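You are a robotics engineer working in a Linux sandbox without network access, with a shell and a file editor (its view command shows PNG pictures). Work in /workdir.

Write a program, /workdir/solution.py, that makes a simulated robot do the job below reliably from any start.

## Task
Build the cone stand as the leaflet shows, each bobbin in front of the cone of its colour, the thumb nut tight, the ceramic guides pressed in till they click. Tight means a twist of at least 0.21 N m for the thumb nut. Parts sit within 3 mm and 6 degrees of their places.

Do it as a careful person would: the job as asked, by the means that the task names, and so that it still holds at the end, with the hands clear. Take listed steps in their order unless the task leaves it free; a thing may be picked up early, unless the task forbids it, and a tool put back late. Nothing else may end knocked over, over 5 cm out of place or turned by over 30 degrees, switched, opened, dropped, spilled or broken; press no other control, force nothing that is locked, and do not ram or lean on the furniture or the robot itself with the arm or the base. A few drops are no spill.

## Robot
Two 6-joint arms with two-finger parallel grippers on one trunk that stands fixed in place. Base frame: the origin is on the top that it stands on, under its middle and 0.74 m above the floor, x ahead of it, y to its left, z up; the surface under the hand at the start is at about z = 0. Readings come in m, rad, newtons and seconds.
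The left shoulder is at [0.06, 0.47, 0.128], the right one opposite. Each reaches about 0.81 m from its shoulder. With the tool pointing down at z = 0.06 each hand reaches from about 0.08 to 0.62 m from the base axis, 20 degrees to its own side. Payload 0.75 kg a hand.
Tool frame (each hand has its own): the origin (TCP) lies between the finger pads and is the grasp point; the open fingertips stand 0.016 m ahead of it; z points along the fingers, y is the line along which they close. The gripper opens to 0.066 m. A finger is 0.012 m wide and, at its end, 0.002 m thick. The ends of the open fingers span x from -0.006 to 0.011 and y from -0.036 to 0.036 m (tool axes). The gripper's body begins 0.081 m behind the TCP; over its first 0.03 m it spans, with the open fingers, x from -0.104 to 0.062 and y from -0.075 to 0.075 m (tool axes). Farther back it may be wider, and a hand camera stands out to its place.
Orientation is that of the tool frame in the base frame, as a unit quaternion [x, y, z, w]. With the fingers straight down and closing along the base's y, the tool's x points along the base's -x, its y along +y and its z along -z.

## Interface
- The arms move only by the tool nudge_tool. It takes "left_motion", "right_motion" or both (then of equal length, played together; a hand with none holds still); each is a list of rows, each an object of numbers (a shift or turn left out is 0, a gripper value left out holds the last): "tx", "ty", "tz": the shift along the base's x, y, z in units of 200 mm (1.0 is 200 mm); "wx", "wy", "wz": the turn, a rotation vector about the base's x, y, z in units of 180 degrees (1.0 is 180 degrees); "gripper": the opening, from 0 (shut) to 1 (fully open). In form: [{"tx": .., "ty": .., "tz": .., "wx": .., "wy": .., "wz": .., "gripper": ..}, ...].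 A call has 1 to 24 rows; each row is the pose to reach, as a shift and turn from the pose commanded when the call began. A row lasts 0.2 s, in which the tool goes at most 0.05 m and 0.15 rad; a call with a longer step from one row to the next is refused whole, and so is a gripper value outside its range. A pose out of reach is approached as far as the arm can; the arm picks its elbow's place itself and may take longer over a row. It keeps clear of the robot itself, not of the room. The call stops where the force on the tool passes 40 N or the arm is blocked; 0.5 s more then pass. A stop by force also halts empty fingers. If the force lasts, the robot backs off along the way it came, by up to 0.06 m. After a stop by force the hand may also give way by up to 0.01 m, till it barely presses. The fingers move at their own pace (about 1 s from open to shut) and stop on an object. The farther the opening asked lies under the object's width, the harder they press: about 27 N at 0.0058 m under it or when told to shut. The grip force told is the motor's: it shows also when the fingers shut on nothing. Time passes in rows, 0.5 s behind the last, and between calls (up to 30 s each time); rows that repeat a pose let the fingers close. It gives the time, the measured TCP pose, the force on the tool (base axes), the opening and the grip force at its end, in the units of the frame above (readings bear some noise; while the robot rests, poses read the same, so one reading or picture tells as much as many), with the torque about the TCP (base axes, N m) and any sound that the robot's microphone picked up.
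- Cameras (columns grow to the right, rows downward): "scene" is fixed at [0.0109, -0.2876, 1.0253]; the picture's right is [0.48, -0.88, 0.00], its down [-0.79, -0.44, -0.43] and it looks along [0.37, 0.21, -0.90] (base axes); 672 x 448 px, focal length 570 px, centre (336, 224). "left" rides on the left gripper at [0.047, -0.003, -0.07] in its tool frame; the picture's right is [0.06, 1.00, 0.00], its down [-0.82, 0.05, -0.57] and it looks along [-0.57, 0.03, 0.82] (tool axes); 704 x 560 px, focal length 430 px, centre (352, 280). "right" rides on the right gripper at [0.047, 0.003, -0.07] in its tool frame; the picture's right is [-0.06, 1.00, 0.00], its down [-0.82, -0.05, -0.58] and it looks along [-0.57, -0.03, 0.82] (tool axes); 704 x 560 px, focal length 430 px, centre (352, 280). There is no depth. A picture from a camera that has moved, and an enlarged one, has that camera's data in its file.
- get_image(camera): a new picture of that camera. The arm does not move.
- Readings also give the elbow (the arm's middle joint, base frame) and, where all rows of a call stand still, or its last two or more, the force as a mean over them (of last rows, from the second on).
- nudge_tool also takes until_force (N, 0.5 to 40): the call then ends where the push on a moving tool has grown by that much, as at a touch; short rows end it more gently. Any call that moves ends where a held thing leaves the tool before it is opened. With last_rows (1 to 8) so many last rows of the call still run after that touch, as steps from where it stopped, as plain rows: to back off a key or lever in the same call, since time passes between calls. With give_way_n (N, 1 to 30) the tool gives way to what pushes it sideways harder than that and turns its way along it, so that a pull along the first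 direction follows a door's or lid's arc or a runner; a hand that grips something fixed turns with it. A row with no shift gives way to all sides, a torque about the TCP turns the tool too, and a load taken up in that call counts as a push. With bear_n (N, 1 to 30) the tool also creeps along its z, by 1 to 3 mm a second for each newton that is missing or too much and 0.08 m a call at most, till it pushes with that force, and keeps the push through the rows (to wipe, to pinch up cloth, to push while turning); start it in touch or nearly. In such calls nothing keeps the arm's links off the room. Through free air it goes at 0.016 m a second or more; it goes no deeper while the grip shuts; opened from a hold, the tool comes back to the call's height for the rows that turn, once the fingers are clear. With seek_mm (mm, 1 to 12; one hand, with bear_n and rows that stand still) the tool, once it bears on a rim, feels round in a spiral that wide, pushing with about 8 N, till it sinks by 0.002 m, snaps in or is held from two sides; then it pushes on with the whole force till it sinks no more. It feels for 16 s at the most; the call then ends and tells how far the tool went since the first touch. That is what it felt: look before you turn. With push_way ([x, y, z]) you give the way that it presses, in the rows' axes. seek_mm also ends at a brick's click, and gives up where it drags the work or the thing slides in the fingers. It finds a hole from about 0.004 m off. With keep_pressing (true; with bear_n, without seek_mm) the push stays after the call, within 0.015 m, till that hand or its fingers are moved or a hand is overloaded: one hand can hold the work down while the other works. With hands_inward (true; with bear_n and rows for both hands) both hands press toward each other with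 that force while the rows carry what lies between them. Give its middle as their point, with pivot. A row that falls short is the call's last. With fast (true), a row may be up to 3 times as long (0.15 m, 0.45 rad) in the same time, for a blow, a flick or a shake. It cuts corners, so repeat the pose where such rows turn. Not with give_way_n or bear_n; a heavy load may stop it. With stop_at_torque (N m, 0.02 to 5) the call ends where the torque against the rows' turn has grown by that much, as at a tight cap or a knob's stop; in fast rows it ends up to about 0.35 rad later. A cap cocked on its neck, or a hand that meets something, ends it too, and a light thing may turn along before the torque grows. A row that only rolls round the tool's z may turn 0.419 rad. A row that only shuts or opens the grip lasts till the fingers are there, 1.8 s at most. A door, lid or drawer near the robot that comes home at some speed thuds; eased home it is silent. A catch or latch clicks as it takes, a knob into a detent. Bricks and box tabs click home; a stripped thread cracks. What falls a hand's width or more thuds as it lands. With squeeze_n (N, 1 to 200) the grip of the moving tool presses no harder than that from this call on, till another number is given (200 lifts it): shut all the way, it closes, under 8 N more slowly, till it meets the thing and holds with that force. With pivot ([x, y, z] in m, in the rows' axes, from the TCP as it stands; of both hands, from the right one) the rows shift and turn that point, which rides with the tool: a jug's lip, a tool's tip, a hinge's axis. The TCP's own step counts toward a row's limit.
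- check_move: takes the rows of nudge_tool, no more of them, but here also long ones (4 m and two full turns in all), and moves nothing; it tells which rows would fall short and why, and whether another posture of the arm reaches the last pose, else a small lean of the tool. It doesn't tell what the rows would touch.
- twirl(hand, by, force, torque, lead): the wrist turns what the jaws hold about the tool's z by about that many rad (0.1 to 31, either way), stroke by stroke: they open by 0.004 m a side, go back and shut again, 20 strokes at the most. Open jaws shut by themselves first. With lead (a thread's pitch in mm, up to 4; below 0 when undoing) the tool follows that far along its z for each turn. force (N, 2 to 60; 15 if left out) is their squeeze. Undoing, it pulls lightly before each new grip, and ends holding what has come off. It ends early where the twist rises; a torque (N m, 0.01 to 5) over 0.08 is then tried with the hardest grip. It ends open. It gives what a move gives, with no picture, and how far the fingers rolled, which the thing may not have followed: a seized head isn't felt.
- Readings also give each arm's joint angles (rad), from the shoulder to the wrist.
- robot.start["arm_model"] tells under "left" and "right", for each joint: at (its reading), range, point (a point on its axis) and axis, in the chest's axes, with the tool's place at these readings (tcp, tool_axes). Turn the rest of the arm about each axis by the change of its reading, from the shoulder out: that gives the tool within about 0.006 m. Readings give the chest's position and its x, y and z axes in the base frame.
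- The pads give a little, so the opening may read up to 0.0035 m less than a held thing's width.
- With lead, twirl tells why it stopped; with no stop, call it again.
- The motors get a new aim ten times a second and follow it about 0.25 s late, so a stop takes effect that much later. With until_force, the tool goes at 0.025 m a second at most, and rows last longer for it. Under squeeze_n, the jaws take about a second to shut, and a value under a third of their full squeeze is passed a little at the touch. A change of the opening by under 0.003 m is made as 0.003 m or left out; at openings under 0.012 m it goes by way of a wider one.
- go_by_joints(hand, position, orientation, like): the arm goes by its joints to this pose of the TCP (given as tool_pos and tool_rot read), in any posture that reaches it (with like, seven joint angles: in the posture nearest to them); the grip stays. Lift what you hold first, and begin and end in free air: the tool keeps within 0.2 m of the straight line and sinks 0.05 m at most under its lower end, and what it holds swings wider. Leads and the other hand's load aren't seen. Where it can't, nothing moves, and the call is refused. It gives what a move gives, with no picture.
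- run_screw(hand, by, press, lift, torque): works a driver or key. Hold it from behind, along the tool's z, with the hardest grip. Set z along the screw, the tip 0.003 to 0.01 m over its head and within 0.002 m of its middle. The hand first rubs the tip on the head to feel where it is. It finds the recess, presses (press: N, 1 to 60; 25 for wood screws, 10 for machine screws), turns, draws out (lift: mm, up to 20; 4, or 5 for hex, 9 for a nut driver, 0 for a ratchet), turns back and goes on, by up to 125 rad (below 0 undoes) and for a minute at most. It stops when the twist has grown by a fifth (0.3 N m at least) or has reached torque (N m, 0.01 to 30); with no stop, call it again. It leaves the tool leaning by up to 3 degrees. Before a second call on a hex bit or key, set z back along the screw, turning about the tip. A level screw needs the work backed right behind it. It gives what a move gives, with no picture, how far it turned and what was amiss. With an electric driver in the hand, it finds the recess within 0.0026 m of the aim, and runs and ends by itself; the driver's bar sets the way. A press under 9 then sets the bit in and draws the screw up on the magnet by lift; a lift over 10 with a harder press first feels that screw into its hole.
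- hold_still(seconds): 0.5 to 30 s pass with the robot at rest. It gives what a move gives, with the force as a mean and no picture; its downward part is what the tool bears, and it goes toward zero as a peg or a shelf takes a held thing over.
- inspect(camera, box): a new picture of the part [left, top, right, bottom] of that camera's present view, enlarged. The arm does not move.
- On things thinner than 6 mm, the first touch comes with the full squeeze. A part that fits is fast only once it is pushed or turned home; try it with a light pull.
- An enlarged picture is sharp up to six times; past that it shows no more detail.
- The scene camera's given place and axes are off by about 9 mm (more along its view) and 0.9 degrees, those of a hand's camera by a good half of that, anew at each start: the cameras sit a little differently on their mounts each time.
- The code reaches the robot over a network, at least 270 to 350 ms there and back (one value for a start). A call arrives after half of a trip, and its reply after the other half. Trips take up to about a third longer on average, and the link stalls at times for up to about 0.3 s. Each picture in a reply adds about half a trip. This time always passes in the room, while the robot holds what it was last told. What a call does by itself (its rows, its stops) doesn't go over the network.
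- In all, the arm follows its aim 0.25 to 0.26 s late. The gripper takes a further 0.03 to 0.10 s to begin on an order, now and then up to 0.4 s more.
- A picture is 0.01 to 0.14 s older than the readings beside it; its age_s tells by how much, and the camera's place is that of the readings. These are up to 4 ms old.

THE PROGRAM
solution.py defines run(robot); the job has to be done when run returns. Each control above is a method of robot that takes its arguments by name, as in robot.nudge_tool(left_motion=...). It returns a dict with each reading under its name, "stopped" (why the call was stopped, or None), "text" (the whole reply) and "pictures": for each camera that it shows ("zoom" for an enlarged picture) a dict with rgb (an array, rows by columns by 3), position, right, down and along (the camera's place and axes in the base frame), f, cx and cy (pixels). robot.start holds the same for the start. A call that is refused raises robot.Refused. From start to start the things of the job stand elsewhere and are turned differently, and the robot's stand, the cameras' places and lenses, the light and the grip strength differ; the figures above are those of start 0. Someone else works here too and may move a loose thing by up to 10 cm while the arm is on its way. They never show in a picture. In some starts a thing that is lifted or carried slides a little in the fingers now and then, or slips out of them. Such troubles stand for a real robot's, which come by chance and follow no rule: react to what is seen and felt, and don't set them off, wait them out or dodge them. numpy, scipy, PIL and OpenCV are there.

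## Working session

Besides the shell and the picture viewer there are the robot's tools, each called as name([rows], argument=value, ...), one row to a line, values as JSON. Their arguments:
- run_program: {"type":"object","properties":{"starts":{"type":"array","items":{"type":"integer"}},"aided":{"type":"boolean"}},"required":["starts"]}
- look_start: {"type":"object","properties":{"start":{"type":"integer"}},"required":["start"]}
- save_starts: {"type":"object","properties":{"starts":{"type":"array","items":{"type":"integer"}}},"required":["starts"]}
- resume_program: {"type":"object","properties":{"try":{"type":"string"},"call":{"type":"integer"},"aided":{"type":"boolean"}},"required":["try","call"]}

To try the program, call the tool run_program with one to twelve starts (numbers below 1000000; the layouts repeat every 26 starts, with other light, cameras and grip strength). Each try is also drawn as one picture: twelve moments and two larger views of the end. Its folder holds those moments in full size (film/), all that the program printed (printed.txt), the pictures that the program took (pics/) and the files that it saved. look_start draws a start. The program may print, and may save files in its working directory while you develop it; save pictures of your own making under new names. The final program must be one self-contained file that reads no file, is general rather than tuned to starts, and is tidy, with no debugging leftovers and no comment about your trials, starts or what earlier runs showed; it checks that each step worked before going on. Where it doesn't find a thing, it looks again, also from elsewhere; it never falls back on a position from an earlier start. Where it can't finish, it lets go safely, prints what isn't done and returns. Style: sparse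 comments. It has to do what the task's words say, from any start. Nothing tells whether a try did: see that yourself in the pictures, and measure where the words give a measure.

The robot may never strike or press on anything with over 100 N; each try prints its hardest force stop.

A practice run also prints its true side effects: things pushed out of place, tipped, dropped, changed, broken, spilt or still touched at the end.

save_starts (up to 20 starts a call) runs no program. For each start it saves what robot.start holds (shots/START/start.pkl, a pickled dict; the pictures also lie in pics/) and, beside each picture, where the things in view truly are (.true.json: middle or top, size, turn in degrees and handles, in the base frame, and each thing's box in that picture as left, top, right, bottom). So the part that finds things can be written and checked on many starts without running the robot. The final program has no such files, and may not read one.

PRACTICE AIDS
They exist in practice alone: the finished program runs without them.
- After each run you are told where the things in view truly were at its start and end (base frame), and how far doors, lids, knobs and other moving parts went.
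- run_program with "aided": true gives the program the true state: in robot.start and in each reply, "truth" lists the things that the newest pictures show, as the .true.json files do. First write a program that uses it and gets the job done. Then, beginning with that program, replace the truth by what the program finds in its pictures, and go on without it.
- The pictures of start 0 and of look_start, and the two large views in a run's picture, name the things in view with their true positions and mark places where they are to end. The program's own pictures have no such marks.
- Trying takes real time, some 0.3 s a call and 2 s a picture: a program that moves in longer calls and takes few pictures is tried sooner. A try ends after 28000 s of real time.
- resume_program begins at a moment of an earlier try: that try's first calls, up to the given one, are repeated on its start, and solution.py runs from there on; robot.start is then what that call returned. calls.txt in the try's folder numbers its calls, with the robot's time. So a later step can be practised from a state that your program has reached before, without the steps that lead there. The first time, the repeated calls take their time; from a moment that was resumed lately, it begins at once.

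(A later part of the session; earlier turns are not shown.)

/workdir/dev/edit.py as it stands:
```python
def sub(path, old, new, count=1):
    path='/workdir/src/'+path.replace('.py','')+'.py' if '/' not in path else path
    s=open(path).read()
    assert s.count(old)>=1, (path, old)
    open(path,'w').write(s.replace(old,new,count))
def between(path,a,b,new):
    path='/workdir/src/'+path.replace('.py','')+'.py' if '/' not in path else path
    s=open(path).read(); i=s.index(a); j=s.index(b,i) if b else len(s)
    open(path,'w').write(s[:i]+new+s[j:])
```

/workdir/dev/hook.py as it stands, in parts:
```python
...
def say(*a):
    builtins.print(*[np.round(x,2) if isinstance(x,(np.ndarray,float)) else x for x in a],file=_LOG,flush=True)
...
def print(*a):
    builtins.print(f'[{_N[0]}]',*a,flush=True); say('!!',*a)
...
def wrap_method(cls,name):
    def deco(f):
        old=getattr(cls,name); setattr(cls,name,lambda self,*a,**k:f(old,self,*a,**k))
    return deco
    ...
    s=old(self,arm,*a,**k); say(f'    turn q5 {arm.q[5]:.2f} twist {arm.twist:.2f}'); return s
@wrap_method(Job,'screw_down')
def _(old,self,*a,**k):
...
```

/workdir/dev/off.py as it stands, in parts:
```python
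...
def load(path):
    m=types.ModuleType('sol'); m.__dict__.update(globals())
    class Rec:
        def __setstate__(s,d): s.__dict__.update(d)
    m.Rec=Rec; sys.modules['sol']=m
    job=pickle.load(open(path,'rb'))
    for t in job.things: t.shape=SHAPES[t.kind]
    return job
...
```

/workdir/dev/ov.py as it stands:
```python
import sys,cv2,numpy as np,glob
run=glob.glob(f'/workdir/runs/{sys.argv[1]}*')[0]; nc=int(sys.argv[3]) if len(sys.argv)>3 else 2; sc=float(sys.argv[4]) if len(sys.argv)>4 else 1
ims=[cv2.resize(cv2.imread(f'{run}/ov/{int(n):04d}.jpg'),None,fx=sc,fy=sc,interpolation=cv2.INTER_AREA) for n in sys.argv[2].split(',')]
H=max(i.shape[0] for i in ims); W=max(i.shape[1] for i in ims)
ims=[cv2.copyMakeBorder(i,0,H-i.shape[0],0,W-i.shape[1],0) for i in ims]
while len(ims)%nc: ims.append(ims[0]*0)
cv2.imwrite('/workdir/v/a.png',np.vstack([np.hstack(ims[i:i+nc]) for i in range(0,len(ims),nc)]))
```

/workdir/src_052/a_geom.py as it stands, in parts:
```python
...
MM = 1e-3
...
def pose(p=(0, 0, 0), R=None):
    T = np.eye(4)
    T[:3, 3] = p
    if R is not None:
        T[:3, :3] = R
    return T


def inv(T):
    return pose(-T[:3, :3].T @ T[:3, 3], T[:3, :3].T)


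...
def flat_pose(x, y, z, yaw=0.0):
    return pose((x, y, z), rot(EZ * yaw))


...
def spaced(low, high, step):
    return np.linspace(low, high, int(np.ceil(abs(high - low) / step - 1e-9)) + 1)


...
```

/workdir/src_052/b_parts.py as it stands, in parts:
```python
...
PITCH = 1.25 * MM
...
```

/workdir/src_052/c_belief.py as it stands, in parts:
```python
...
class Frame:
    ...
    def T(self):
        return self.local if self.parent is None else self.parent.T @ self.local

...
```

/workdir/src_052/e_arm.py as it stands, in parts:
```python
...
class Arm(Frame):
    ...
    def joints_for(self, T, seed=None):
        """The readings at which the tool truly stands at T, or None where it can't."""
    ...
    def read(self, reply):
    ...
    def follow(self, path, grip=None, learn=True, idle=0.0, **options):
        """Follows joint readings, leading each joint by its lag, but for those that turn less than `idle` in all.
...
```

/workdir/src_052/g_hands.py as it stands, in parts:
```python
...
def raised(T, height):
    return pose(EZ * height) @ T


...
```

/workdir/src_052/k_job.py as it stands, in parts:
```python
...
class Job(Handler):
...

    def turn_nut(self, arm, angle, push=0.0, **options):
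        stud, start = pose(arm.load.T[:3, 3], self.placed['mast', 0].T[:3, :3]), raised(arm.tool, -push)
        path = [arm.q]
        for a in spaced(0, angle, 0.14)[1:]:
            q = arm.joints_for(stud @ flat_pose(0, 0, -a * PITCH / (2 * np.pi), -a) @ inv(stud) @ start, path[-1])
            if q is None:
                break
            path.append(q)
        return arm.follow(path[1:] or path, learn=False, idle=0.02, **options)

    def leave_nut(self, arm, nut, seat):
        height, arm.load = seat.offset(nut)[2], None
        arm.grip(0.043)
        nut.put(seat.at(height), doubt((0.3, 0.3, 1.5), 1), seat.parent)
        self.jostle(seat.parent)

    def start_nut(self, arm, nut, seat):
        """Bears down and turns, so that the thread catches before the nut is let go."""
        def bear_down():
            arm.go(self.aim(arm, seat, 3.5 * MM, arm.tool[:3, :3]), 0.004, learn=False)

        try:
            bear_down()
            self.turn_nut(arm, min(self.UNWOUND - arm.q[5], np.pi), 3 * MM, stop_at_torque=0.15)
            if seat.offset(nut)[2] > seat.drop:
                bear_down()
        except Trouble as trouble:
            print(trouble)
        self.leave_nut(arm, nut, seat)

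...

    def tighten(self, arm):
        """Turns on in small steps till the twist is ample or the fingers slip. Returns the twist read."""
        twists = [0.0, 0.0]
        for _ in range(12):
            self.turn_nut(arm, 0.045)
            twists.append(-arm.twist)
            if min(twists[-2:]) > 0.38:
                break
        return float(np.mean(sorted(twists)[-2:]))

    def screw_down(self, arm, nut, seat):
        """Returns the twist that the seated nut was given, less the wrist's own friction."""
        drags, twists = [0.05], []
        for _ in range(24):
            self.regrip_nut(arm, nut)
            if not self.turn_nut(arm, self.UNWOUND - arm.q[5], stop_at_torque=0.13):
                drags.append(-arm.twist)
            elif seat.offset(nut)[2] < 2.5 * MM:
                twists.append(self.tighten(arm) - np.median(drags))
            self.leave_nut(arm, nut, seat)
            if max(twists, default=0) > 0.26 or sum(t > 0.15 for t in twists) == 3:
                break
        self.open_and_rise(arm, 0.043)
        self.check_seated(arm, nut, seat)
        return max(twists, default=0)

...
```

```bash
cd /workdir; awk '/checkpoint spindle1/,/checkpoint dish0/' runs/052_start276/log.txt | cut -c1-170 | head -150
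```

```text
== checkpoint spindle1 call 131 cpu 69 03:13:48
  [133] track 0.85 z1.1 0.4s base88 left89 spin73 cone92 cone79
    off [-303.  -104.6   -5. ] tilt 0.0
plan spindle left Seat tilt 15 take -52 at [406. 118.  61.] 0.1s
  [135] track 0.85 z0.9 0.2s base83 left92 spin83
      136 go miss [ 0.   0.5 -0.8] [ 0.1  0.1 -0.1] F [ 3. -2.  2.] 24.3
  [137] track 0.85 z0.7 0.2s base80 left92 spin84
      138 go miss [-1.   1.3  1.9] [ 0.   0.1 -0.1] F [-3.  3. -0.] 24.3
      139 go miss [ 1.1 -0.2 -0.1] [ 0.1  0.1 -0.1] F [-3.  4. -0.] 24.3
      140 go miss [-0.2  0.1 -1.6] [-0.   0.2 -0. ] F [ 6. -6.  1.] 24.3
      141 go miss [-0.3 -0.5  1.4] [ 0.2 -0.1  0. ] F [ 1.  0. -3.] 24.3
      142 go miss [ 0.1 -1.3  1.6] [-0.2  0.  -0.1] F [-2.  1. -1.] 24.3
  143 grip 8.7
  [145] track 0.87 z0.8 0.3s base81 left93 spin85
  [147] recheck moved spindle [-0.31 -0.32  2.04] [ 0.28  0.03 -0.08] score 0.80
  [147] track 0.84 z2.0 0.2s base87 righ88 guid82 spin81
      148 go miss [-0.1 -0.6  2.6] [-0.2 -0.1  0.1] F [ 2. -9.  0.] 8.7
  [149] track 0.85 z1.0 0.3s base87 righ93 guid79 spin81
    off [-0.   0.6 21. ] tilt 0.5
    off [-0.  -0.5 19.8] tilt 0.2
    off [-0.  -0.5 19.8] tilt 0.2
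      152 go miss [ 0.1 -0.4  3.9] [-0.2 -0.1  0. ] F [ 1. -6.  0.] 8.7
  [153] track 0.85 z0.5 0.2s base85 righ93 guid75 spin85
    off [ 0.1  1.  23.6] tilt 0.5
    off [-0.2 -0.5 20.1] tilt 0.1
    off [-0.2 -0.5 20.1] tilt 0.1
      156 go miss [ 0.   1.4 -2.6] [ 0.3 -0.1  0. ] F [-0.  2. -3.] 8.7
  [157] track 0.83 z0.4 0.3s base86 righ91 guid76 spin76
    off [ 0.5  0.4 24.3] tilt 0.7
    off [ 1.  -2.1 20. ] tilt 0.3
    off [ 1.  -2.1 20. ] tilt 0.3
      160 go miss [-1.   0.   3.5] [-0.2  0.2 -0.1] F [ 1. -0.  0.] 8.7
  [161] track 0.85 z0.4 0.2s base87 righ87 guid75 spin82
    off [ 0.2  1.1 23.7] tilt 0.6
    off [-0.4 -0.8 18.4] tilt 0.1
    off [-0.4 -0.8 18.4] tilt 0.1
      166 go miss [-1.  -1.6  4.2] [-0.3  0.2 -0.2] F [  2. -11.   0.] 8.7
  [167] track 0.83 z0.3 0.2s base85 righ88 guid72 spin81
    off [ 0.7  1.1 24.7] tilt 0.6
    off [ 0.3 -1.2 17.4] tilt 0.2
    off [ 0.3 -1.2 17.4] tilt 0.2
      171 go miss [-1.2 -0.5  0.5] [0.  0.2 0.1] F [ 2. -1. -2.] 8.7
  [172] track 0.85 z0.5 0.2s base87 righ92 guid71 spin84
    off [-0.5  0.9 22. ] tilt 0.5
    off [-1.2 -1.6 20.8] tilt 0.4
    off [-1.2 -1.6 20.8] tilt 0.4
      176 go miss [-0.9  2.2 -0.7] [ 0.3  0.1 -0. ] F [-2.  5. -3.] 8.7
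  [177] track 0.83 z0.3 0.2s base85 righ88 guid76 spin78
    off [ 0.4  1.1 27.4] tilt 0.8
    off [ 0.9 -1.3 19.7] tilt 0.2
    off [ 0.9 -1.3 19.7] tilt 0.2
      182 go miss [ 1.2 -1.1  2.8] [-0.2  0.   0. ] F [ 2. -8. -0.] 8.7
  [183] track 0.87 z0.4 0.2s base88 righ93 guid83 spin85
    off [-0.   0.8 20.9] tilt 0.4
    off [ 1.2 -1.8 18. ] tilt 0.2
    off [ 1.2 -1.8 18. ] tilt 0.2
      187 go miss [-0.6  0.   2.1] [ 0.1 -0.2 -0.2] F [-0.  3. -4.] 8.7
!! the spindle does not go in; trying again
  188 grip 8.7
  [191] track 0.80 z1.6 0.3s base90 righ90 guid63 guid55 guid58 spin88
      192 go miss [0.3 0.7 2.7] [ 0.1 -0.1  0.2] F [-2.  8. -4.] 8.7
  [193] track 0.84 z1.1 0.3s base89 righ93 guid66 guid57 guid47 spin87
    off [ 0.6  1.  22.1] tilt 0.5
    off [-0.7 -0.2 19.8] tilt 0.1
    off [-0.7 -0.2 19.8] tilt 0.1
      196 go miss [-0.   0.8  1.5] [0.1 0.  0. ] F [ 1. -1. -3.] 8.7
  [197] track 0.83 z0.5 0.3s base88 righ91 guid64 guid47 guid57 spin86
    off [ 0.3  1.4 22.6] tilt 0.5
    off [-0.8 -0.8 19. ] tilt 0.3
    off [-0.8 -0.8 19. ] tilt 0.3
      200 go miss [-0.8  1.3  3.6] [-0.2  0.1 -0.1] F [ 1. -4. -3.] 8.7
  [201] track 0.83 z0.5 0.3s base87 righ93 guid68 guid52 guid59 spin87
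    off [-0.4  1.5 27.1] tilt 0.8
    off [ 0.8  0.8 22. ] tilt 0.4
    off [ 0.8  0.8 22. ] tilt 0.4
      205 go miss [-0.6  0.5  2.4] [ 0.  -0.1  0. ] F [-2.  7. -3.] 8.7
  [206] track 0.83 z0.5 0.3s base87 righ94 guid66 guid47 guid55 spin85
    off [ 0.4  1.6 24.4] tilt 0.8
    off [ 0.3  1.  20.6] tilt 0.4
    off [ 0.3  1.  20.6] tilt 0.4
      209 go miss [-0.3  0.4  2.8] [-0.1 -0.1  0.1] F [-0.  1. -0.] 8.7
  [210] track 0.84 z0.4 0.3s base90 righ93 guid61 guid50 guid54 spin87
    off [ 0.2  1.1 23.2] tilt 0.5
    off [ 0.8  0.5 20. ] tilt 0.2
    off [ 0.8  0.5 20. ] tilt 0.2
      213 go miss [0.1 0.3 1. ] [-0.  -0.  -0.1] F [ 0. -3. -2.] 8.7
  [214] track 0.84 z0.3 0.3s base88 righ93 guid66 guid46 guid49 spin86
    off [ 0.6  1.6 28.9] tilt 1.0
    off [ 1.2 -1.  17.3] tilt 0.3
    off [ 1.2 -1.  17.3] tilt 0.3
    off [ 1.9 -0.1 16.9] tilt 0.4
      220 go miss [-1.3 -1.2  0.2] [-0.3 -0.  -0.1] F [  3. -12.   1.] 8.7
  [221] recheck moved spindle [ 1.33 -0.52 -0.41] [ 0.45  1.24 -0.02] score 0.85
  [221] track 0.87 z0.4 0.5s base89 righ94 guid69 spin86 MISS guide 0.37
    off [ 0.1  1.8 23.3] tilt 0.7
    off [-0.2 -0.4  9.8] tilt 0.5
    off [-0.2 -0.4  9.8] tilt 0.5
  [227] recheck moved spindle [-1.2   0.57  0.29] [-0.47 -1.18  0.16] score 0.86
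  [227] track 0.85 z0.9 0.2s base85 righ89 spin86
    off [ 0.3  0.1 10.2] tilt 0.8
    off [ 0.3  0.1 10.2] tilt 0.8
      228 go miss [ 0.4 -1.3  2.3] [-0.4 -0.2  0.1] F [-2.  1.  2.] 8.7
  [229] track 0.83 z1.4 0.2s base86 righ83 spin79
    off [0.3 0.9 2.4] tilt 0.2
      230 go miss [ 0.3 -1.5  1.4] [-0.4  0.1 -0. ] F [ 1. -4.  5.] 8.7
  [231] track 0.82 z0.9 0.2s base85 righ83 spin80
    off [ 0.7  0.7 -0.5] tilt 0.1
  232 grip 15.6
  [234] track 0.81 z1.4 0.3s base90 righ89 guid76 guid58 guid72 spin90
    off [ 0.1 -0.1  0. ] tilt 0.2
== checkpoint dish0 call 234 cpu 86 03:17:04
```

```bash
cd /workdir; cat src/e_arm.py
```

```text
# ---------------------------------------------------------------- arms

class Trouble(Exception):
    """A step did not go as planned."""


class NoWay(Trouble):
    """A move cannot be made; nothing has moved."""


class Lost(Exception):
    """The job cannot go on."""


class Lag:
    """Learns by how much each joint trails its aim: an offset of the command, each joint's sag and its friction."""

    OFFSET = np.repeat([5 * MM, 0.012], 3) ** 2
    SAG = (np.array([2, 10, 5, 3, 4, 2]) * 1e-3) ** 2
    FRICTION = (np.array([1, 5, 2, 1, 1, 1]) * 1e-3) ** 2

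    def __init__(self):
        self.x = np.r_[np.zeros(12), np.array([2.5, 17, 7, 2, 4, 3]) * 1e-3]
        self.P = np.diag(np.r_[self.OFFSET, self.SAG, self.FRICTION])

    @staticmethod
    def terms(T, J, way):
        inverse = np.linalg.inv(J)
        return np.hstack([inverse[:, :3], inverse[:, 3:] @ T[:3, :3], np.eye(6), np.diag(way)])

    def lead(self, T, J, way):
        return self.terms(T, J, way) @ self.x

    def wander(self, share):
        self.P += share * np.diag(np.r_[np.zeros(6), self.SAG, 0.5 * self.FRICTION])

    def restart(self):
        """After a stop the robot's command is the measured pose."""
        self.x[:6] = self.P[:6] = self.P[:, :6] = 0
        self.P[:6, :6] = 0.3 * np.diag(self.OFFSET)
        self.wander(0.5)

    def learn(self, T, J, way, trailed, stuck):
        H, scatter = self.terms(T, J, way), np.linalg.inv(J) * np.repeat([0.7 * MM, 0.005], 3)
        noise = scatter @ scatter.T + np.diag((0.3 * self.x[12:] * stuck) ** 2)
        gain = self.P @ H.T @ np.linalg.inv(H @ self.P @ H.T + noise)
        self.x += gain @ np.clip(trailed - H @ self.x, -0.03, 0.03)
        self.x[12:] = np.clip(self.x[12:], 1e-3, 0.03)
        self.P -= gain @ H @ self.P


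class Arm(Frame):
    """One arm. Its error as a frame is that of its joint readings; `hand` takes up what these don't explain."""

    JOINTS = [0, 1, 3, 4, 5, 6]
    FULL = 0.066
    ERRORS = np.array([2, 1, 1, 5, 2.2, 3]) * DEG
    SLACK = doubt(0.8, 0.15)

    def __init__(self, robot, belief, name):
        self.robot, self.name = robot, name
        model, chest = robot.start['arm_model'][name], np.array(robot.start['chest position'])
        self.limits = np.array(model['range'])[self.JOINTS]
        self.points = np.array(model['point'])[self.JOINTS] + chest
        self.axes = unit(np.array(model['axis'])[self.JOINTS])
        self.home = pose(model['tcp'] + chest, Rotation.from_matrix(np.transpose(model['tool_axes'])).as_matrix())
        self.q = self.q_home = np.array(model['at'])[self.JOINTS]
        self.shoulder = self.points[1]
        self.offset, self.lag = np.zeros(6), Lag()
        J = self.jacobian(self.q)[:3]
        self.prior = np.linalg.inv(np.diag(1 / self.ERRORS ** 2) + J.T @ J / (6.5 * MM) ** 2)
        super().__init__(belief, None, np.eye(4), self.prior)
        self.mount = inv(self.home) @ camera_pose(robot.start['pictures'][name])
        self.hand = Frame(belief, self, np.eye(4), self.SLACK)
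        along = np.r_[self.mount[:3, 2] * 7 * MM, 0, 0, 0]
        self.camera = Frame(belief, self.hand, self.mount, doubt(4, 0.5) + np.outer(along, along))
        self.fingers = Thing(belief, 'fingers')
        self.fingers.put(self.hand.T, doubt(0.3, 0.2), self.hand)
        self.load, self.parked, self.clicked = None, False, False
        self.read(robot.start)
        self.command = self.fk(self.q)

    @property
    def T(self):
        return self.fk(self.q + self.offset)

    @property
    def tool(self):
        return self.hand.T

    def motion(self, point):
        M = np.zeros((6, len(self.belief.P)))
        M[:, self.slot] = self.jacobian(self.q + self.offset, point)
        return M

    def correct(self, step):
        self.offset = self.offset + step

    def chain(self, q):
        T, origins, axes = np.eye(4), [], []
        for p, a, turn in zip(self.points, self.axes, q - self.q_home):
            origins.append(T[:3, :3] @ p + T[:3, 3])
            axes.append(T[:3, :3] @ a)
            R = rot(a * turn)
            T = T @ pose(p - R @ p, R)
        return T @ self.home, np.array(origins), np.array(axes)

    def fk(self, q):
        return self.chain(q)[0]

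    def tool_at(self, q):
        return self.fk(q + self.offset) @ self.hand.local

    def jacobian(self, q, point=None):
        T, origins, axes = self.chain(q)
        return np.vstack([np.cross(axes, (T[:3, 3] if point is None else point) - origins).T, axes.T])

    def ik(self, T, q):
        for _ in range(25):
            now, origins, axes = self.chain(q)
            e = gap(T, now)
            if norm(e) < 1e-5:
                return q
            J = np.vstack([np.cross(axes, now[:3, 3] - origins).T, axes.T])
            step = np.linalg.solve(J.T @ J + 1e-5 * np.eye(6), J.T @ e)
            q = q + step * min(1, 0.5 / norm(step))
        return None

    def stretch(self, T):
        """How far the wrist stands from the shoulder."""
        return norm(T[:3, 3] - 0.2 * T[:3, 2] - self.shoulder)

    def bearing(self, point):
        return float(np.arctan2(point[1] - self.shoulder[1], point[0] - self.shoulder[0]))

    def joints_for(self, T, seed=None):
        """The readings at which the tool truly stands at T, or None where it can't."""
        if self.stretch(T) > 0.592:
            return None
        if seed is None:
            seed = np.array([0, 0.2, 1.2, 0, 1.7, 0])
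            seed[0] = self.q_home[0] + self.axes[0, 2] * (self.bearing(T[:3, 3] - 0.2 * T[:3, 2]) - self.bearing(self.home[:3, 3]))
            now, _, axes = self.chain(seed)
            seed[5] = rotvec(turn_onto(T[:3, 2], now[:3, 2]) @ T[:3, :3] @ now[:3, :3].T) @ axes[5]
        q = self.ik(T @ inv(self.hand.local), seed + self.offset)
        if q is None:
            return None
        q = q - self.offset
        low, high = self.limits[:, 0] + 0.05, self.limits[:, 1] - 0.05
        low[2], high[2], low[4] = 0.4, 2.7, 0.25
        return q if (q > low).all() and (q < high).all() else None

    def line(self, goal, q=None, step=0.03, turn=0.1):
        """Joint readings along a straight line to the goal, or None where it leaves the arm's reach."""
        q = self.q if q is None else q
        start, path = self.tool_at(q), []
        d = gap(goal, start)
        n = int(max(1, np.ceil(norm(d[:3]) / step), np.ceil(norm(d[3:]) / turn)))
        for i in range(1, n + 1):
            q = self.joints_for(shifted(start, d * i / n), q)
            if q is None:
                return None
            path.append(q)
        return path

    def stand_at(self, q):
        kept = np.exp(-norm(q - self.q) / 0.8 - 0.003)
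        self.hand.local = shifted(np.eye(4), gap(self.hand.local, np.eye(4)) * kept)
        self.hand.fade(kept, (1 - kept ** 2) * self.SLACK)
        self.q = q

    def read(self, reply):
        key = self.name + '_'
        T = pose(reply[key + 'tool_pos'], Rotation.from_quat(reply[key + 'tool_rot']).as_matrix())
        coarse = np.array(reply[key + 'joint angles'])[self.JOINTS]
        weight = np.r_[np.full(3, 1 / 0.1e-3), np.full(3, 1 / 0.7e-3)]
        J = self.jacobian(coarse) * weight[:, None]
        self.stand_at(coarse + np.linalg.solve(J.T @ J + np.eye(6) / 1e-3 ** 2, J.T @ (gap(T, self.fk(coarse)) * weight)))
        self.opening = reply[key + 'opening']
        self.force = np.array(reply.get(key + 'mean force', reply[key + 'ft_force']))
        self.twist = float(np.array(reply[key + 'torque']) @ T[:3, 2])
        self.clicked |= any(word in str(reply.get('heard')) for word in ('snap', 'click'))

    def view(self, picture):
        q = self.ik(camera_pose(picture) @ inv(self.mount), self.q)
        self.stand_at(self.q if q is None else q)
        self.fingers.shape = finger_shape(self.opening)
        return View(picture, self.camera)

    def hide_fingers(self, view):
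        mask = np.zeros((view.h, view.w), np.uint8)
        for side in (-1, 1):
            uv = view.project(apply(self.fingers.T, finger_points(FINGER_OUTLINE, self.opening, side) * MM))
            cv2.fillPoly(mask, [np.rint(uv).astype(np.int32)], 1)
            cv2.polylines(mask, [np.rint(uv).astype(np.int32)], True, 1, int(3 + view.f / 70))
        view.blocked = mask > 0
        return view

    def send(self, aims, grip=None, **options):
        """Plays joint aims as rows. Returns why it stopped, or None."""
        poses, last = [], self.command
        for q in aims:
            T = self.fk(q)
            d = gap(T, last)
            n = int(max(1, np.ceil(norm(d[:3]) / 0.049), np.ceil(norm(d[3:]) / 0.147)))
            poses += [shifted(last, d * i / n) for i in range(1, n + 1)]
            last = T
        while poses:
            rows = []
            for T in poses[:24]:
                d = gap(T, self.command)
                if rows and norm(d[3:]) > 2.9:
                    break
                rows.append(dict(zip(('tx', 'ty', 'tz', 'wx', 'wy', 'wz'), map(float, np.r_[d[:3] / 0.2, d[3:] / np.pi]))))
                if grip is not None:
                    rows[-1]['gripper'] = float(np.clip(grip / self.FULL, 0, 1))
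            stopped = self.play(rows, poses[len(rows) - 1], **options)
            poses = poses[len(rows):]
            if stopped:
                return stopped
        return None

    def play(self, rows, command, **options):
        try:
            reply = self.robot.nudge_tool(**{self.name + '_motion': rows}, **options)
        except self.robot.Refused as refusal:
            raise Trouble(f'a move of the {self.name} arm was refused: {refusal}')
        self.read(reply)
        self.command, self.parked = command, False
        if reply['stopped']:
            self.command = self.fk(self.q)
            self.lag.restart()
        return reply['stopped']

    def swing(self, q):
        """Lets the robot find its own way by the joints."""
        T = self.fk(q)
        try:
            self.read(self.robot.go_by_joints(hand=self.name, position=T[:3, 3].tolist(), like=np.insert(q, 2, 0).tolist(),
                                              orientation=Rotation.from_matrix(T[:3, :3]).as_quat().tolist()))
        except self.robot.Refused as refusal:
            raise Trouble(f'the {self.name} arm is stuck: {refusal}')
        self.command = self.fk(self.q)
        self.lag.restart()

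    def grip(self, opening, **options):
        self.play([{'gripper': float(np.clip(opening / self.FULL, 0, 1))}] * 2, self.command, **options)

    def holds(self, part):
        give = 9 if part.kind in SQUEEZE else 4.5
        return -give < self.opening / MM - HOLDS[part.kind][1] < 3.5

    def led(self, q, way):
        return q + self.lag.lead(self.fk(q), self.jacobian(q), way)

    def follow(self, path, grip=None, learn=True, idle=0.0, **options):
        """Follows joint readings, leading each joint by its lag, but for those that turn less than `idle` in all.
        Learns from the move unless it is one in touch."""
        aims, way, before = [], np.zeros(6), self.q
        busy = np.ptp([before] + path, axis=0) >= idle
        for q0, q in zip([before] + path, path):
            way = np.where(busy & (np.abs(q - q0) > 2e-4), np.clip((q - q0) / 1.5e-3, -1, 1), way)
            aims.append(self.led(q, way))
        stopped = self.send(aims + [aims[-1], self.led(path[-1], 0.5 * way)], grip, **options)
        self.lag.wander(0.015 + 0.3 * min(norm((self.q - before)[:5]), 1.5))
        if learn and not stopped:
            stuck = np.abs(self.q - before) < 1e-3
            self.lag.learn(self.fk(self.q), self.jacobian(self.q), way, aims[-1] - self.q, stuck)
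        if self.load and ('left the tool' in str(stopped) or not self.holds(self.load)):
            raise Trouble(f'the {self.load.kind} slipped in the fingers')
        return stopped

    def go(self, goal, step=0.03, learn=True):
        path = self.line(goal, step=step, turn=3.3 * step)
        if path is None:
            raise NoWay(f'the {self.name} arm cannot reach {np.round(goal[:3, 3], 3)}')
        stopped = self.follow(path, learn=learn)
        if stopped and learn:
            raise Trouble(f'the {self.name} hand met something')
        return stopped

    def settle(self, goal, across=0.8 * MM, tries=4):
        for _ in range(tries):
            d = gap(goal, self.tool)
            if norm(d[:2]) < across and abs(d[2]) < 1.5 * across and norm(d[3:]) < 0.8 * DEG:
                break
            self.go(goal, 0.015)
```

```bash
cd /workdir; for s in 262 265 266 267 268 271 272 275 279 282; do echo == $s; awk '/checkpoint nut0/,/checkpoint guide0/' runs/052_start$s/log.txt | grep -E "turn q5|grip 4" | sed 's/ *turn q5 //; s/ twist /:/; s/.*grip 4.*/|/' | tr '\n' ' '; echo; done
```

```text
== 262
2.40:-0.05 | 2.40:-0.08 | 2.40:-0.09 | 2.40:-0.04 | 2.40:-0.11 | 2.39:-0.06 | 2.40:-0.06 | 2.31:0.04 2.34:-0.06 2.37:-0.12 2.38:-0.25 2.40:-0.25 2.42:-0.26 2.43:-0.31 2.44:-0.28 2.46:-0.29 2.47:-0.31 2.48:-0.33 2.50:-0.35 2.51:-0.39 | | 
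== 265
2.40:-0.02 | 2.39:-0.03 | 2.39:-0.06 | 2.39:-0.04 | 2.39:-0.09 | 2.40:-0.08 | 2.39:-0.08 | 2.39:-0.14 | -2.64:0.08 -2.61:-0.01 -2.57:-0.02 -2.55:-0.19 -2.53:-0.29 -2.52:-0.35 -2.51:-0.32 -2.50:-0.32 -2.48:-0.32 -2.48:-0.33 -2.47:-0.31 -2.46:-0.27 -2.45:-0.37 | | 
== 266
2.40:-0.05 | 2.40:-0.02 | 2.40:-0.05 | 2.39:-0.03 | 2.39:-0.08 | 2.40:-0.07 | 2.39:-0.04 | 2.38:-0.18 | -2.59:0.24 -2.57:0.00 -2.54:0.02 -2.53:0.00 -2.51:-0.03 -2.50:-0.07 -2.49:-0.16 -2.48:-0.21 -2.48:-0.21 -2.47:-0.25 -2.46:-0.19 -2.46:-0.20 -2.46:-0.22 | -2.66:0.26 -2.64:-0.02 -2.62:0.00 -2.59:-0.04 -2.57:-0.07 -2.55:-0.14 -2.54:-0.14 -2.52:-0.20 -2.51:-0.19 -2.50:-0.20 -2.48:-0.26 -2.47:-0.24 -2.46:-0.28 | -2.65:0.19 -2.61:-0.01 -2.58:-0.06 -2.54:-0.04 -2.50:-0.18 -2.48:-0.22 -2.46:-0.28 -2.44:-0.32 -2.42:-0.34 -2.41:-0.32 -2.39:-0.33 -2.37:-0.41 -2.35:-0.40 | | 
== 267
2.39:-0.06 | 2.40:-0.08 | 2.39:-0.01 | 2.39:-0.02 | 2.39:-0.02 | 2.39:-0.02 | 2.39:-0.05 | 2.36:-0.00 2.38:-0.21 2.41:-0.21 2.43:-0.21 2.45:-0.26 2.47:-0.28 2.48:-0.29 2.50:-0.26 2.52:-0.29 2.53:-0.32 2.55:-0.30 2.57:-0.35 2.59:-0.35 | | 
== 268
2.40:-0.05 | 2.40:-0.06 | 2.39:-0.05 | 2.39:-0.05 | 2.40:-0.02 | 2.39:-0.04 | 2.40:-0.09 | 2.39:-0.18 | -2.63:0.20 -2.61:-0.04 -2.59:-0.00 -2.56:-0.03 -2.54:-0.09 -2.54:-0.25 -2.53:-0.29 -2.52:-0.22 -2.51:-0.30 -2.50:-0.27 -2.49:-0.30 -2.49:-0.29 -2.48:-0.28 | -2.46:-0.03 -2.41:0.02 -2.38:-0.13 -2.37:-0.42 -2.35:-0.47 | | 
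== 271
2.40:-0.05 | 2.39:-0.07 | 2.40:-0.04 | 2.40:-0.02 | 2.39:-0.05 | 2.39:-0.09 | 2.40:-0.05 | 2.22:-0.02 2.26:0.00 2.28:-0.24 2.29:-0.32 2.31:-0.29 2.33:-0.28 2.35:-0.32 2.36:-0.33 2.38:-0.35 2.39:-0.33 2.41:-0.33 2.42:-0.37 2.43:-0.35 | | 
== 272
2.40:-0.05 | 2.40:-0.05 | 2.40:-0.06 | 2.40:-0.01 | 2.40:-0.04 | 2.39:-0.03 | 2.40:-0.02 | 2.35:0.01 2.38:-0.13 2.40:-0.24 2.43:-0.26 2.45:-0.25 2.48:-0.30 2.50:-0.30 2.53:-0.33 2.55:-0.37 2.58:-0.36 2.60:-0.38 2.62:-0.37 2.64:-0.37 | | 
== 275
2.40:-0.02 | 2.40:-0.07 | 2.40:-0.03 | 2.40:-0.08 | 2.40:-0.06 | 2.40:-0.02 | 2.40:-0.05 | 2.19:0.00 2.23:-0.02 2.25:-0.22 2.27:-0.27 2.29:-0.31 2.31:-0.33 2.33:-0.38 2.35:-0.36 2.36:-0.37 2.38:-0.36 2.39:-0.32 2.41:-0.37 2.43:-0.34 | | 
== 279
2.40:-0.02 | 2.40:-0.04 | 2.39:-0.04 | 2.39:0.01 | 2.39:-0.07 | 2.40:-0.09 | 2.40:-0.06 | 2.32:-0.00 2.35:-0.08 2.37:-0.31 2.39:-0.28 2.41:-0.31 2.42:-0.31 2.44:-0.28 2.46:-0.32 2.48:-0.28 2.49:-0.30 2.51:-0.33 2.53:-0.30 2.55:-0.27 | | 
== 282
2.40:-0.02 | 2.39:-0.07 | 2.39:-0.06 | 2.39:-0.04 | 2.39:-0.10 | 2.40:-0.09 | 2.39:-0.06 | 2.39:-0.20 | -2.50:0.04 -2.47:-0.04 -2.44:-0.11 -2.42:-0.28 -2.41:-0.33 -2.39:-0.33 -2.38:-0.31 -2.37:-0.34 -2.36:-0.39 -2.34:-0.38 | | 
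```

```bash
cd /workdir; sed -n '608,614p' runs/052_start276/calls.txt | cut -c1-200; cat > solution.py <<'EOF'
import numpy as np
from scipy.spatial.transform import Rotation as Ro
def run(robot):
    def nut():
        r=robot.get_image(camera='right')
        t=r.get('truth') or []
        print('   truth',[(x.get('name'),{k:v for k,v in x.items() if k not in('name','box')}) for x in t if any(w in str(x.get('name')) for w in('nut','guide arm'))])
    nut()
    for i in range(30):
        r=robot.nudge_tool(right_motion=[{'wz':-0.025/np.pi}]*3)
        z=Ro.from_quat(r['right_tool_rot']).as_matrix()[:,2]
        print(i,'q5 %.3f twist %.2f open %.1f grip %.1f'%(r['right_joint angles'][6],np.array(r['right_torque'])@z,r['right_opening']*1e3,r['right_grip_force']),r['stopped'],r.get('heard'))
        if i%5==4: nut()
    print(r['text'])
EOF
```

```text
608 1237.1 s nudge_tool
609 1237.4 s get_image
610 1240.0 s nudge_tool
611 1241.5 s nudge_tool
612 1242.8 s nudge_tool
613 1244.2 s nudge_tool
614 1245.5 s nudge_tool
```

resume_program(try="052_start276", call=611, aided=true)

```text
start 276: the program ran to its end; ended at 1288 s after 37 calls; force stops 0; side effects: cs knob is still touched; picture: runs/053_start276/film.png
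truly, at the start (base frame, m): cone stand base middle [0.319, -0.08, 0.021], turned -156.0 degrees; square mast middle [0.429, -0.401, 0.121], turned -87.0 degrees; spindle middle [0.33, 0.126, 0.062], turned 81.0 degrees; cone dish middle [0.357, 0.299, 0.015], turned 81.0 degrees; felt pad middle [0.26, 0.21, 0.02], turned 81.0 degrees; cone holder middle [0.268, 0.369, 0.022], turned 106.0 degrees; brown thread cone middle [0.427, 0.197, 0.05], turned 81.0 degrees; large brown bobbin middle [0.355, -0.42, 0.015], turned 93.0 degrees; spindle middle [0.409, 0.114, 0.062], turned 81.0 degrees; cone dish middle [0.343, 0.21, 0.015], turned 81.0 degrees; felt pad middle [0.248, 0.133, 0.02], turned 81.0 degrees; cone holder middle [0.257, 0.277, 0.027], turned -132.0 degrees; blue thread cone middle [0.441, 0.286, 0.05], turned 81.0 degrees; large blue bobbin middle [0.336, -0.351, 0.015], turned 118.0 degrees; guide arm middle [0.276, -0.339, 0.022], turned -87.0 degrees; thumb nut middle [0.417, -0.257, 0.018], turned 93.0 degrees
truly, at the end (base frame, m): cone stand base middle [0.227, -0.062, 0.021], turned -158.0 degrees; square mast middle [0.23, -0.072, 0.129], turned -71.0 degrees; spindle middle [0.294, -0.045, 0.067], turned 75.0 degrees; cone dish middle [0.167, -0.097, 0.037], turned 142.0 degrees; felt pad middle [0.168, -0.097, 0.039], turned 15.0 degrees; brown thread cone middle [0.293, -0.047, 0.083], turned 6.0 degrees; large brown bobbin middle [0.234, -0.01, 0.02], turned 88.0 degrees; spindle middle [0.167, -0.097, 0.067], turned 30.0 degrees; cone dish middle [0.294, -0.045, 0.037], turned -31.0 degrees; blue thread cone middle [0.168, -0.097, 0.083], turned 101.0 degrees; large blue bobbin middle [0.186, -0.03, 0.02], turned 149.0 degrees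; guide arm middle [0.229, -0.072, 0.221], turned -162.0 degrees; thick washer middle [0.23, -0.072, 0.227], turned 98.0 degrees; thumb nut middle [0.229, -0.072, 0.238], turned 87.0 degrees; flannel middle [0.296, 0.495, 0.021], its own corners [[0.317, 0.485, 0.001], [0.221, 0.517, 0.001], [0.352, 0.422, 0.029], [0.426, 0.438, 0.005]], 25% lying open; spindle parts board middle [0.343, 0.216, 0.016], turned -99.0 degrees
1 q5 -2.423 twist -0.26 open 30.0 grip 29.5 None None
12 q5 -2.402 twist -0.30 open 30.0 grip 29.8 None None
13 q5 -2.374 twist -0.34 open 30.0 grip 30.0 None None
14 q5 -2.356 twist -0.33 open 30.0 grip 30.1 None None
   truth [('guide arm', {'centre': [0.229, -0.072, 0.22], 'size': [0.164, 0.024, 0.009], 'yaw': -161.0, 'tilt': 1, 'foot_top_z': [0.214, 0.225]})]
15 q5 -2.330 twist -0.36 open 30.0 grip 29.8 None None
16 q5 -2.302 twist -0.34 open 30.0 grip 29.5 None None
17 q5 -2.281 twist -0.40 open 30.0 grip 30.0 None None
18 q5 -2.260 twist -0.40 open 30.0 grip 29.7 None None
19 q5 -2.234 twist -0.48 open 30.0 grip 30.3 None None
   truth [('guide arm', {'centre': [0.229, -0.072, 0.22], 'size': [0.164, 0.024, 0.009], 'yaw': -162.0, 'tilt': 1, 'foot_top_z': [0.215, 0.225]})]
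20 q5 -2.211 twist -0.47 open 30.0 grip 30.1 None None
21 q5 -2.187 twist -0.45 open 30.0 grip 29.8 None None
22 q5 -2.161 twist -0.52 open 30.0 grip 29.8 None None
23 q5 -2.136 twist -0.51 open 30.0 grip 30.0 None None
24 q5 -2.114 twist -0.55 open 30.4 grip 30.4 None None
   truth [('guide arm', {'centre': [0.229, -0.071, 0.22], 'size': [0.164, 0.024, 0.009], 'yaw': -162.0, 'tilt': 0, 'foot_top_z': [0.215, 0.226]})]
25 q5 -2.093 twist -0.53 open 30.4 grip 30.2 None None
26 q5 -2.070 twist -0.53 open 30.4 grip 29.7 None None
27 q5 -2.046 twist -0.51 open 30.4 grip 29.9 None None
28 q5 -2.014 twist -0.46 open 30.8 grip 30.2 None None
29 q5 -1.991 twist -0.43 open 30.8 grip 29.9 None None
   truth [('guide arm', {'centre': [0.229, -0.072, 0.221], 'size': [0.164, 0.024, 0.009], 'yaw': -162.0, 'tilt': 1, 'foot_top_z': [0.216, 0.226]})]
t: 1287.7
left_tool_pos: [0.2254, 0.4065, 0.2652]
left_tool_rot: [-0.005, 0.998, -0.066, 0.017]
left_ft_force: [0.0, -0.3, 0.1]
left_mean force: [0.16, -0.2, 0.14]
left_torque: [-0.03, -0.01, 0.03]
left_opening: 0.0657
left_grip_force: 0.1
left_joint angles: [0.229, -0.639, 0.0, 2.012, 0.122, 1.703, 0.258]
left_elbow: [-0.068, 0.4998, 0.4041]
right_tool_pos: [0.2299, -0.0671, 0.2495]
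right_tool_rot: [0.999, 0.019, 0.023, 0.033]
right_ft_force: [-3.2, -7.5, -12.4]
right_mean force: [-1.99, -6.9, -13.04]
right_torque: [0.66, -0.06, 0.47]
right_opening: 0.0308
right_grip_force: 29.9
right_joint angles: [1.203, 0.319, 0.0, 1.07, -0.07, 1.796, -1.991]
right_elbow: [0.1139, -0.3289, 0.3942]
right joints allow a turn about the tool's z of: [4.887, -1.047]
chest position: [0.0, 0.0002, 0.128]
chest axes: [[1.0, 0.0, -0.0001], [0.0, 1.0, 0.0], [0.0001, 0.0, 1.0]]
```

```bash
cd /workdir; head -20 runs/053_start276/printed.txt | cut -c1-200
```

```text
   truth [('guide arm', {'centre': [0.23, -0.071, 0.218], 'size': [0.164, 0.024, 0.009], 'yaw': -161.0, 'tilt': 0, 'foot_top_z': [0.214, 0.223]})]
0 q5 -2.691 twist -0.20 open 30.8 grip 29.8 None None
1 q5 -2.667 twist -0.23 open 30.8 grip 30.1 None None
2 q5 -2.634 twist -0.20 open 30.4 grip 30.2 None None
3 q5 -2.609 twist -0.16 open 30.4 grip 29.8 None None
4 q5 -2.580 twist -0.02 open 30.0 grip 30.3 None None
   truth [('guide arm', {'centre': [0.23, -0.071, 0.219], 'size': [0.164, 0.024, 0.009], 'yaw': -161.0, 'tilt': 0, 'foot_top_z': [0.214, 0.223]})]
5 q5 -2.566 twist -0.15 open 30.0 grip 30.1 None None
6 q5 -2.545 twist -0.17 open 30.0 grip 30.1 None None
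7 q5 -2.517 twist -0.22 open 30.0 grip 30.2 None None
8 q5 -2.499 twist -0.24 open 30.0 grip 29.5 None None
9 q5 -2.475 twist -0.24 open 30.0 grip 29.8 None None
   truth [('guide arm', {'centre': [0.23, -0.071, 0.219], 'size': [0.164, 0.024, 0.009], 'yaw': -161.0, 'tilt': 0, 'foot_top_z': [0.214, 0.224]})]
10 q5 -2.443 twist -0.28 open 30.0 grip 30.2 None None
11 q5 -2.423 twist -0.26 open 30.0 grip 29.5 None None
12 q5 -2.402 twist -0.30 open 30.0 grip 29.8 None None
13 q5 -2.374 twist -0.34 open 30.0 grip 30.0 None None
14 q5 -2.356 twist -0.33 open 30.0 grip 30.1 None None
   truth [('guide arm', {'centre': [0.229, -0.072, 0.22], 'size': [0.164, 0.024, 0.009], 'yaw': -161.0, 'tilt': 1, 'foot_top_z': [0.214, 0.225]})]
15 q5 -2.330 twist -0.36 open 30.0 grip 29.8 None None
```

```bash
cd /workdir; cat > /tmp/e2.py <<'EOF'
exec(open('/workdir/dev/edit.py').read())
between('k_job','    def turn_nut(self','    def leave_nut','''    def nut_path(self, arm, angle, step, push=0.0):
        """Joint readings that screw the held nut on by an angle, as far as the wrist allows."""
        stud, start = pose(arm.load.T[:3, 3], self.placed['mast', 0].T[:3, :3]), raised(arm.tool, -push)
        path = [arm.q]
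        for a in spaced(0, angle, step)[1:]:
            q = arm.joints_for(stud @ flat_pose(0, 0, -a * PITCH / (2 * np.pi), -a) @ inv(stud) @ start, path[-1])
            if q is None:
                break
            path.append(q)
        return path[1:] or path

    def turn_nut(self, arm, angle, torque, push=0.0):
        return arm.follow(self.nut_path(arm, angle, 0.14, push), learn=False, idle=0.02, stop_at_torque=torque)

''')
sub('k_job',"self.turn_nut(arm, min(self.UNWOUND - arm.q[5], np.pi), 3 * MM, stop_at_torque=0.15)","self.turn_nut(arm, min(self.UNWOUND - arm.q[5], np.pi), 0.15, 3 * MM)")
sub('k_job',"self.turn_nut(arm, self.UNWOUND - arm.q[5], stop_at_torque=0.13)","self.turn_nut(arm, self.UNWOUND - arm.q[5], 0.13)")
between('k_job','    def tighten(self','    def screw_down','''    def tighten(self, arm):
        """Turns on in small steps till the twist is ample. Returns the twist read."""
        twists = [0.0] * 3
        for q in self.nut_path(arm, 0.8, 0.04):
            arm.follow([q], learn=False, idle=0.02)
            twists.append(-arm.twist)
            if np.mean(twists[-3:]) > 0.37:
                break
        return float(np.convolve(twists, np.ones(3) / 3).max())

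''')
sub('k_job',"max(twists, default=0) > 0.26 or","max(twists, default=0) > 0.28 or")
EOF
python3 /tmp/e2.py
python3 - <<'EOF'
s=open('/workdir/dev/hook.py').read()
s=s.replace("""@wrap_method(Job,'screw_down')""","""@wrap_method(Job,'tighten')
def _(old,self,arm):
    f=arm.follow; L=[]
    def g(*a,**k):
        r=f(*a,**k); L.append(f'{arm.q[5]:.2f}:{-arm.twist:.2f}'); return r
    arm.follow=g
    try: return old(self,arm)
    finally: del arm.follow; say('    tighten',*L)
@wrap_method(Job,'screw_down')""")
open('/workdir/dev/hook.py','w').write(s)
EOF
export OMP_NUM_THREADS=1; python3 dev/ov.py 052_start276 149,157,172,221 2 1
```

```text
(no output)
```

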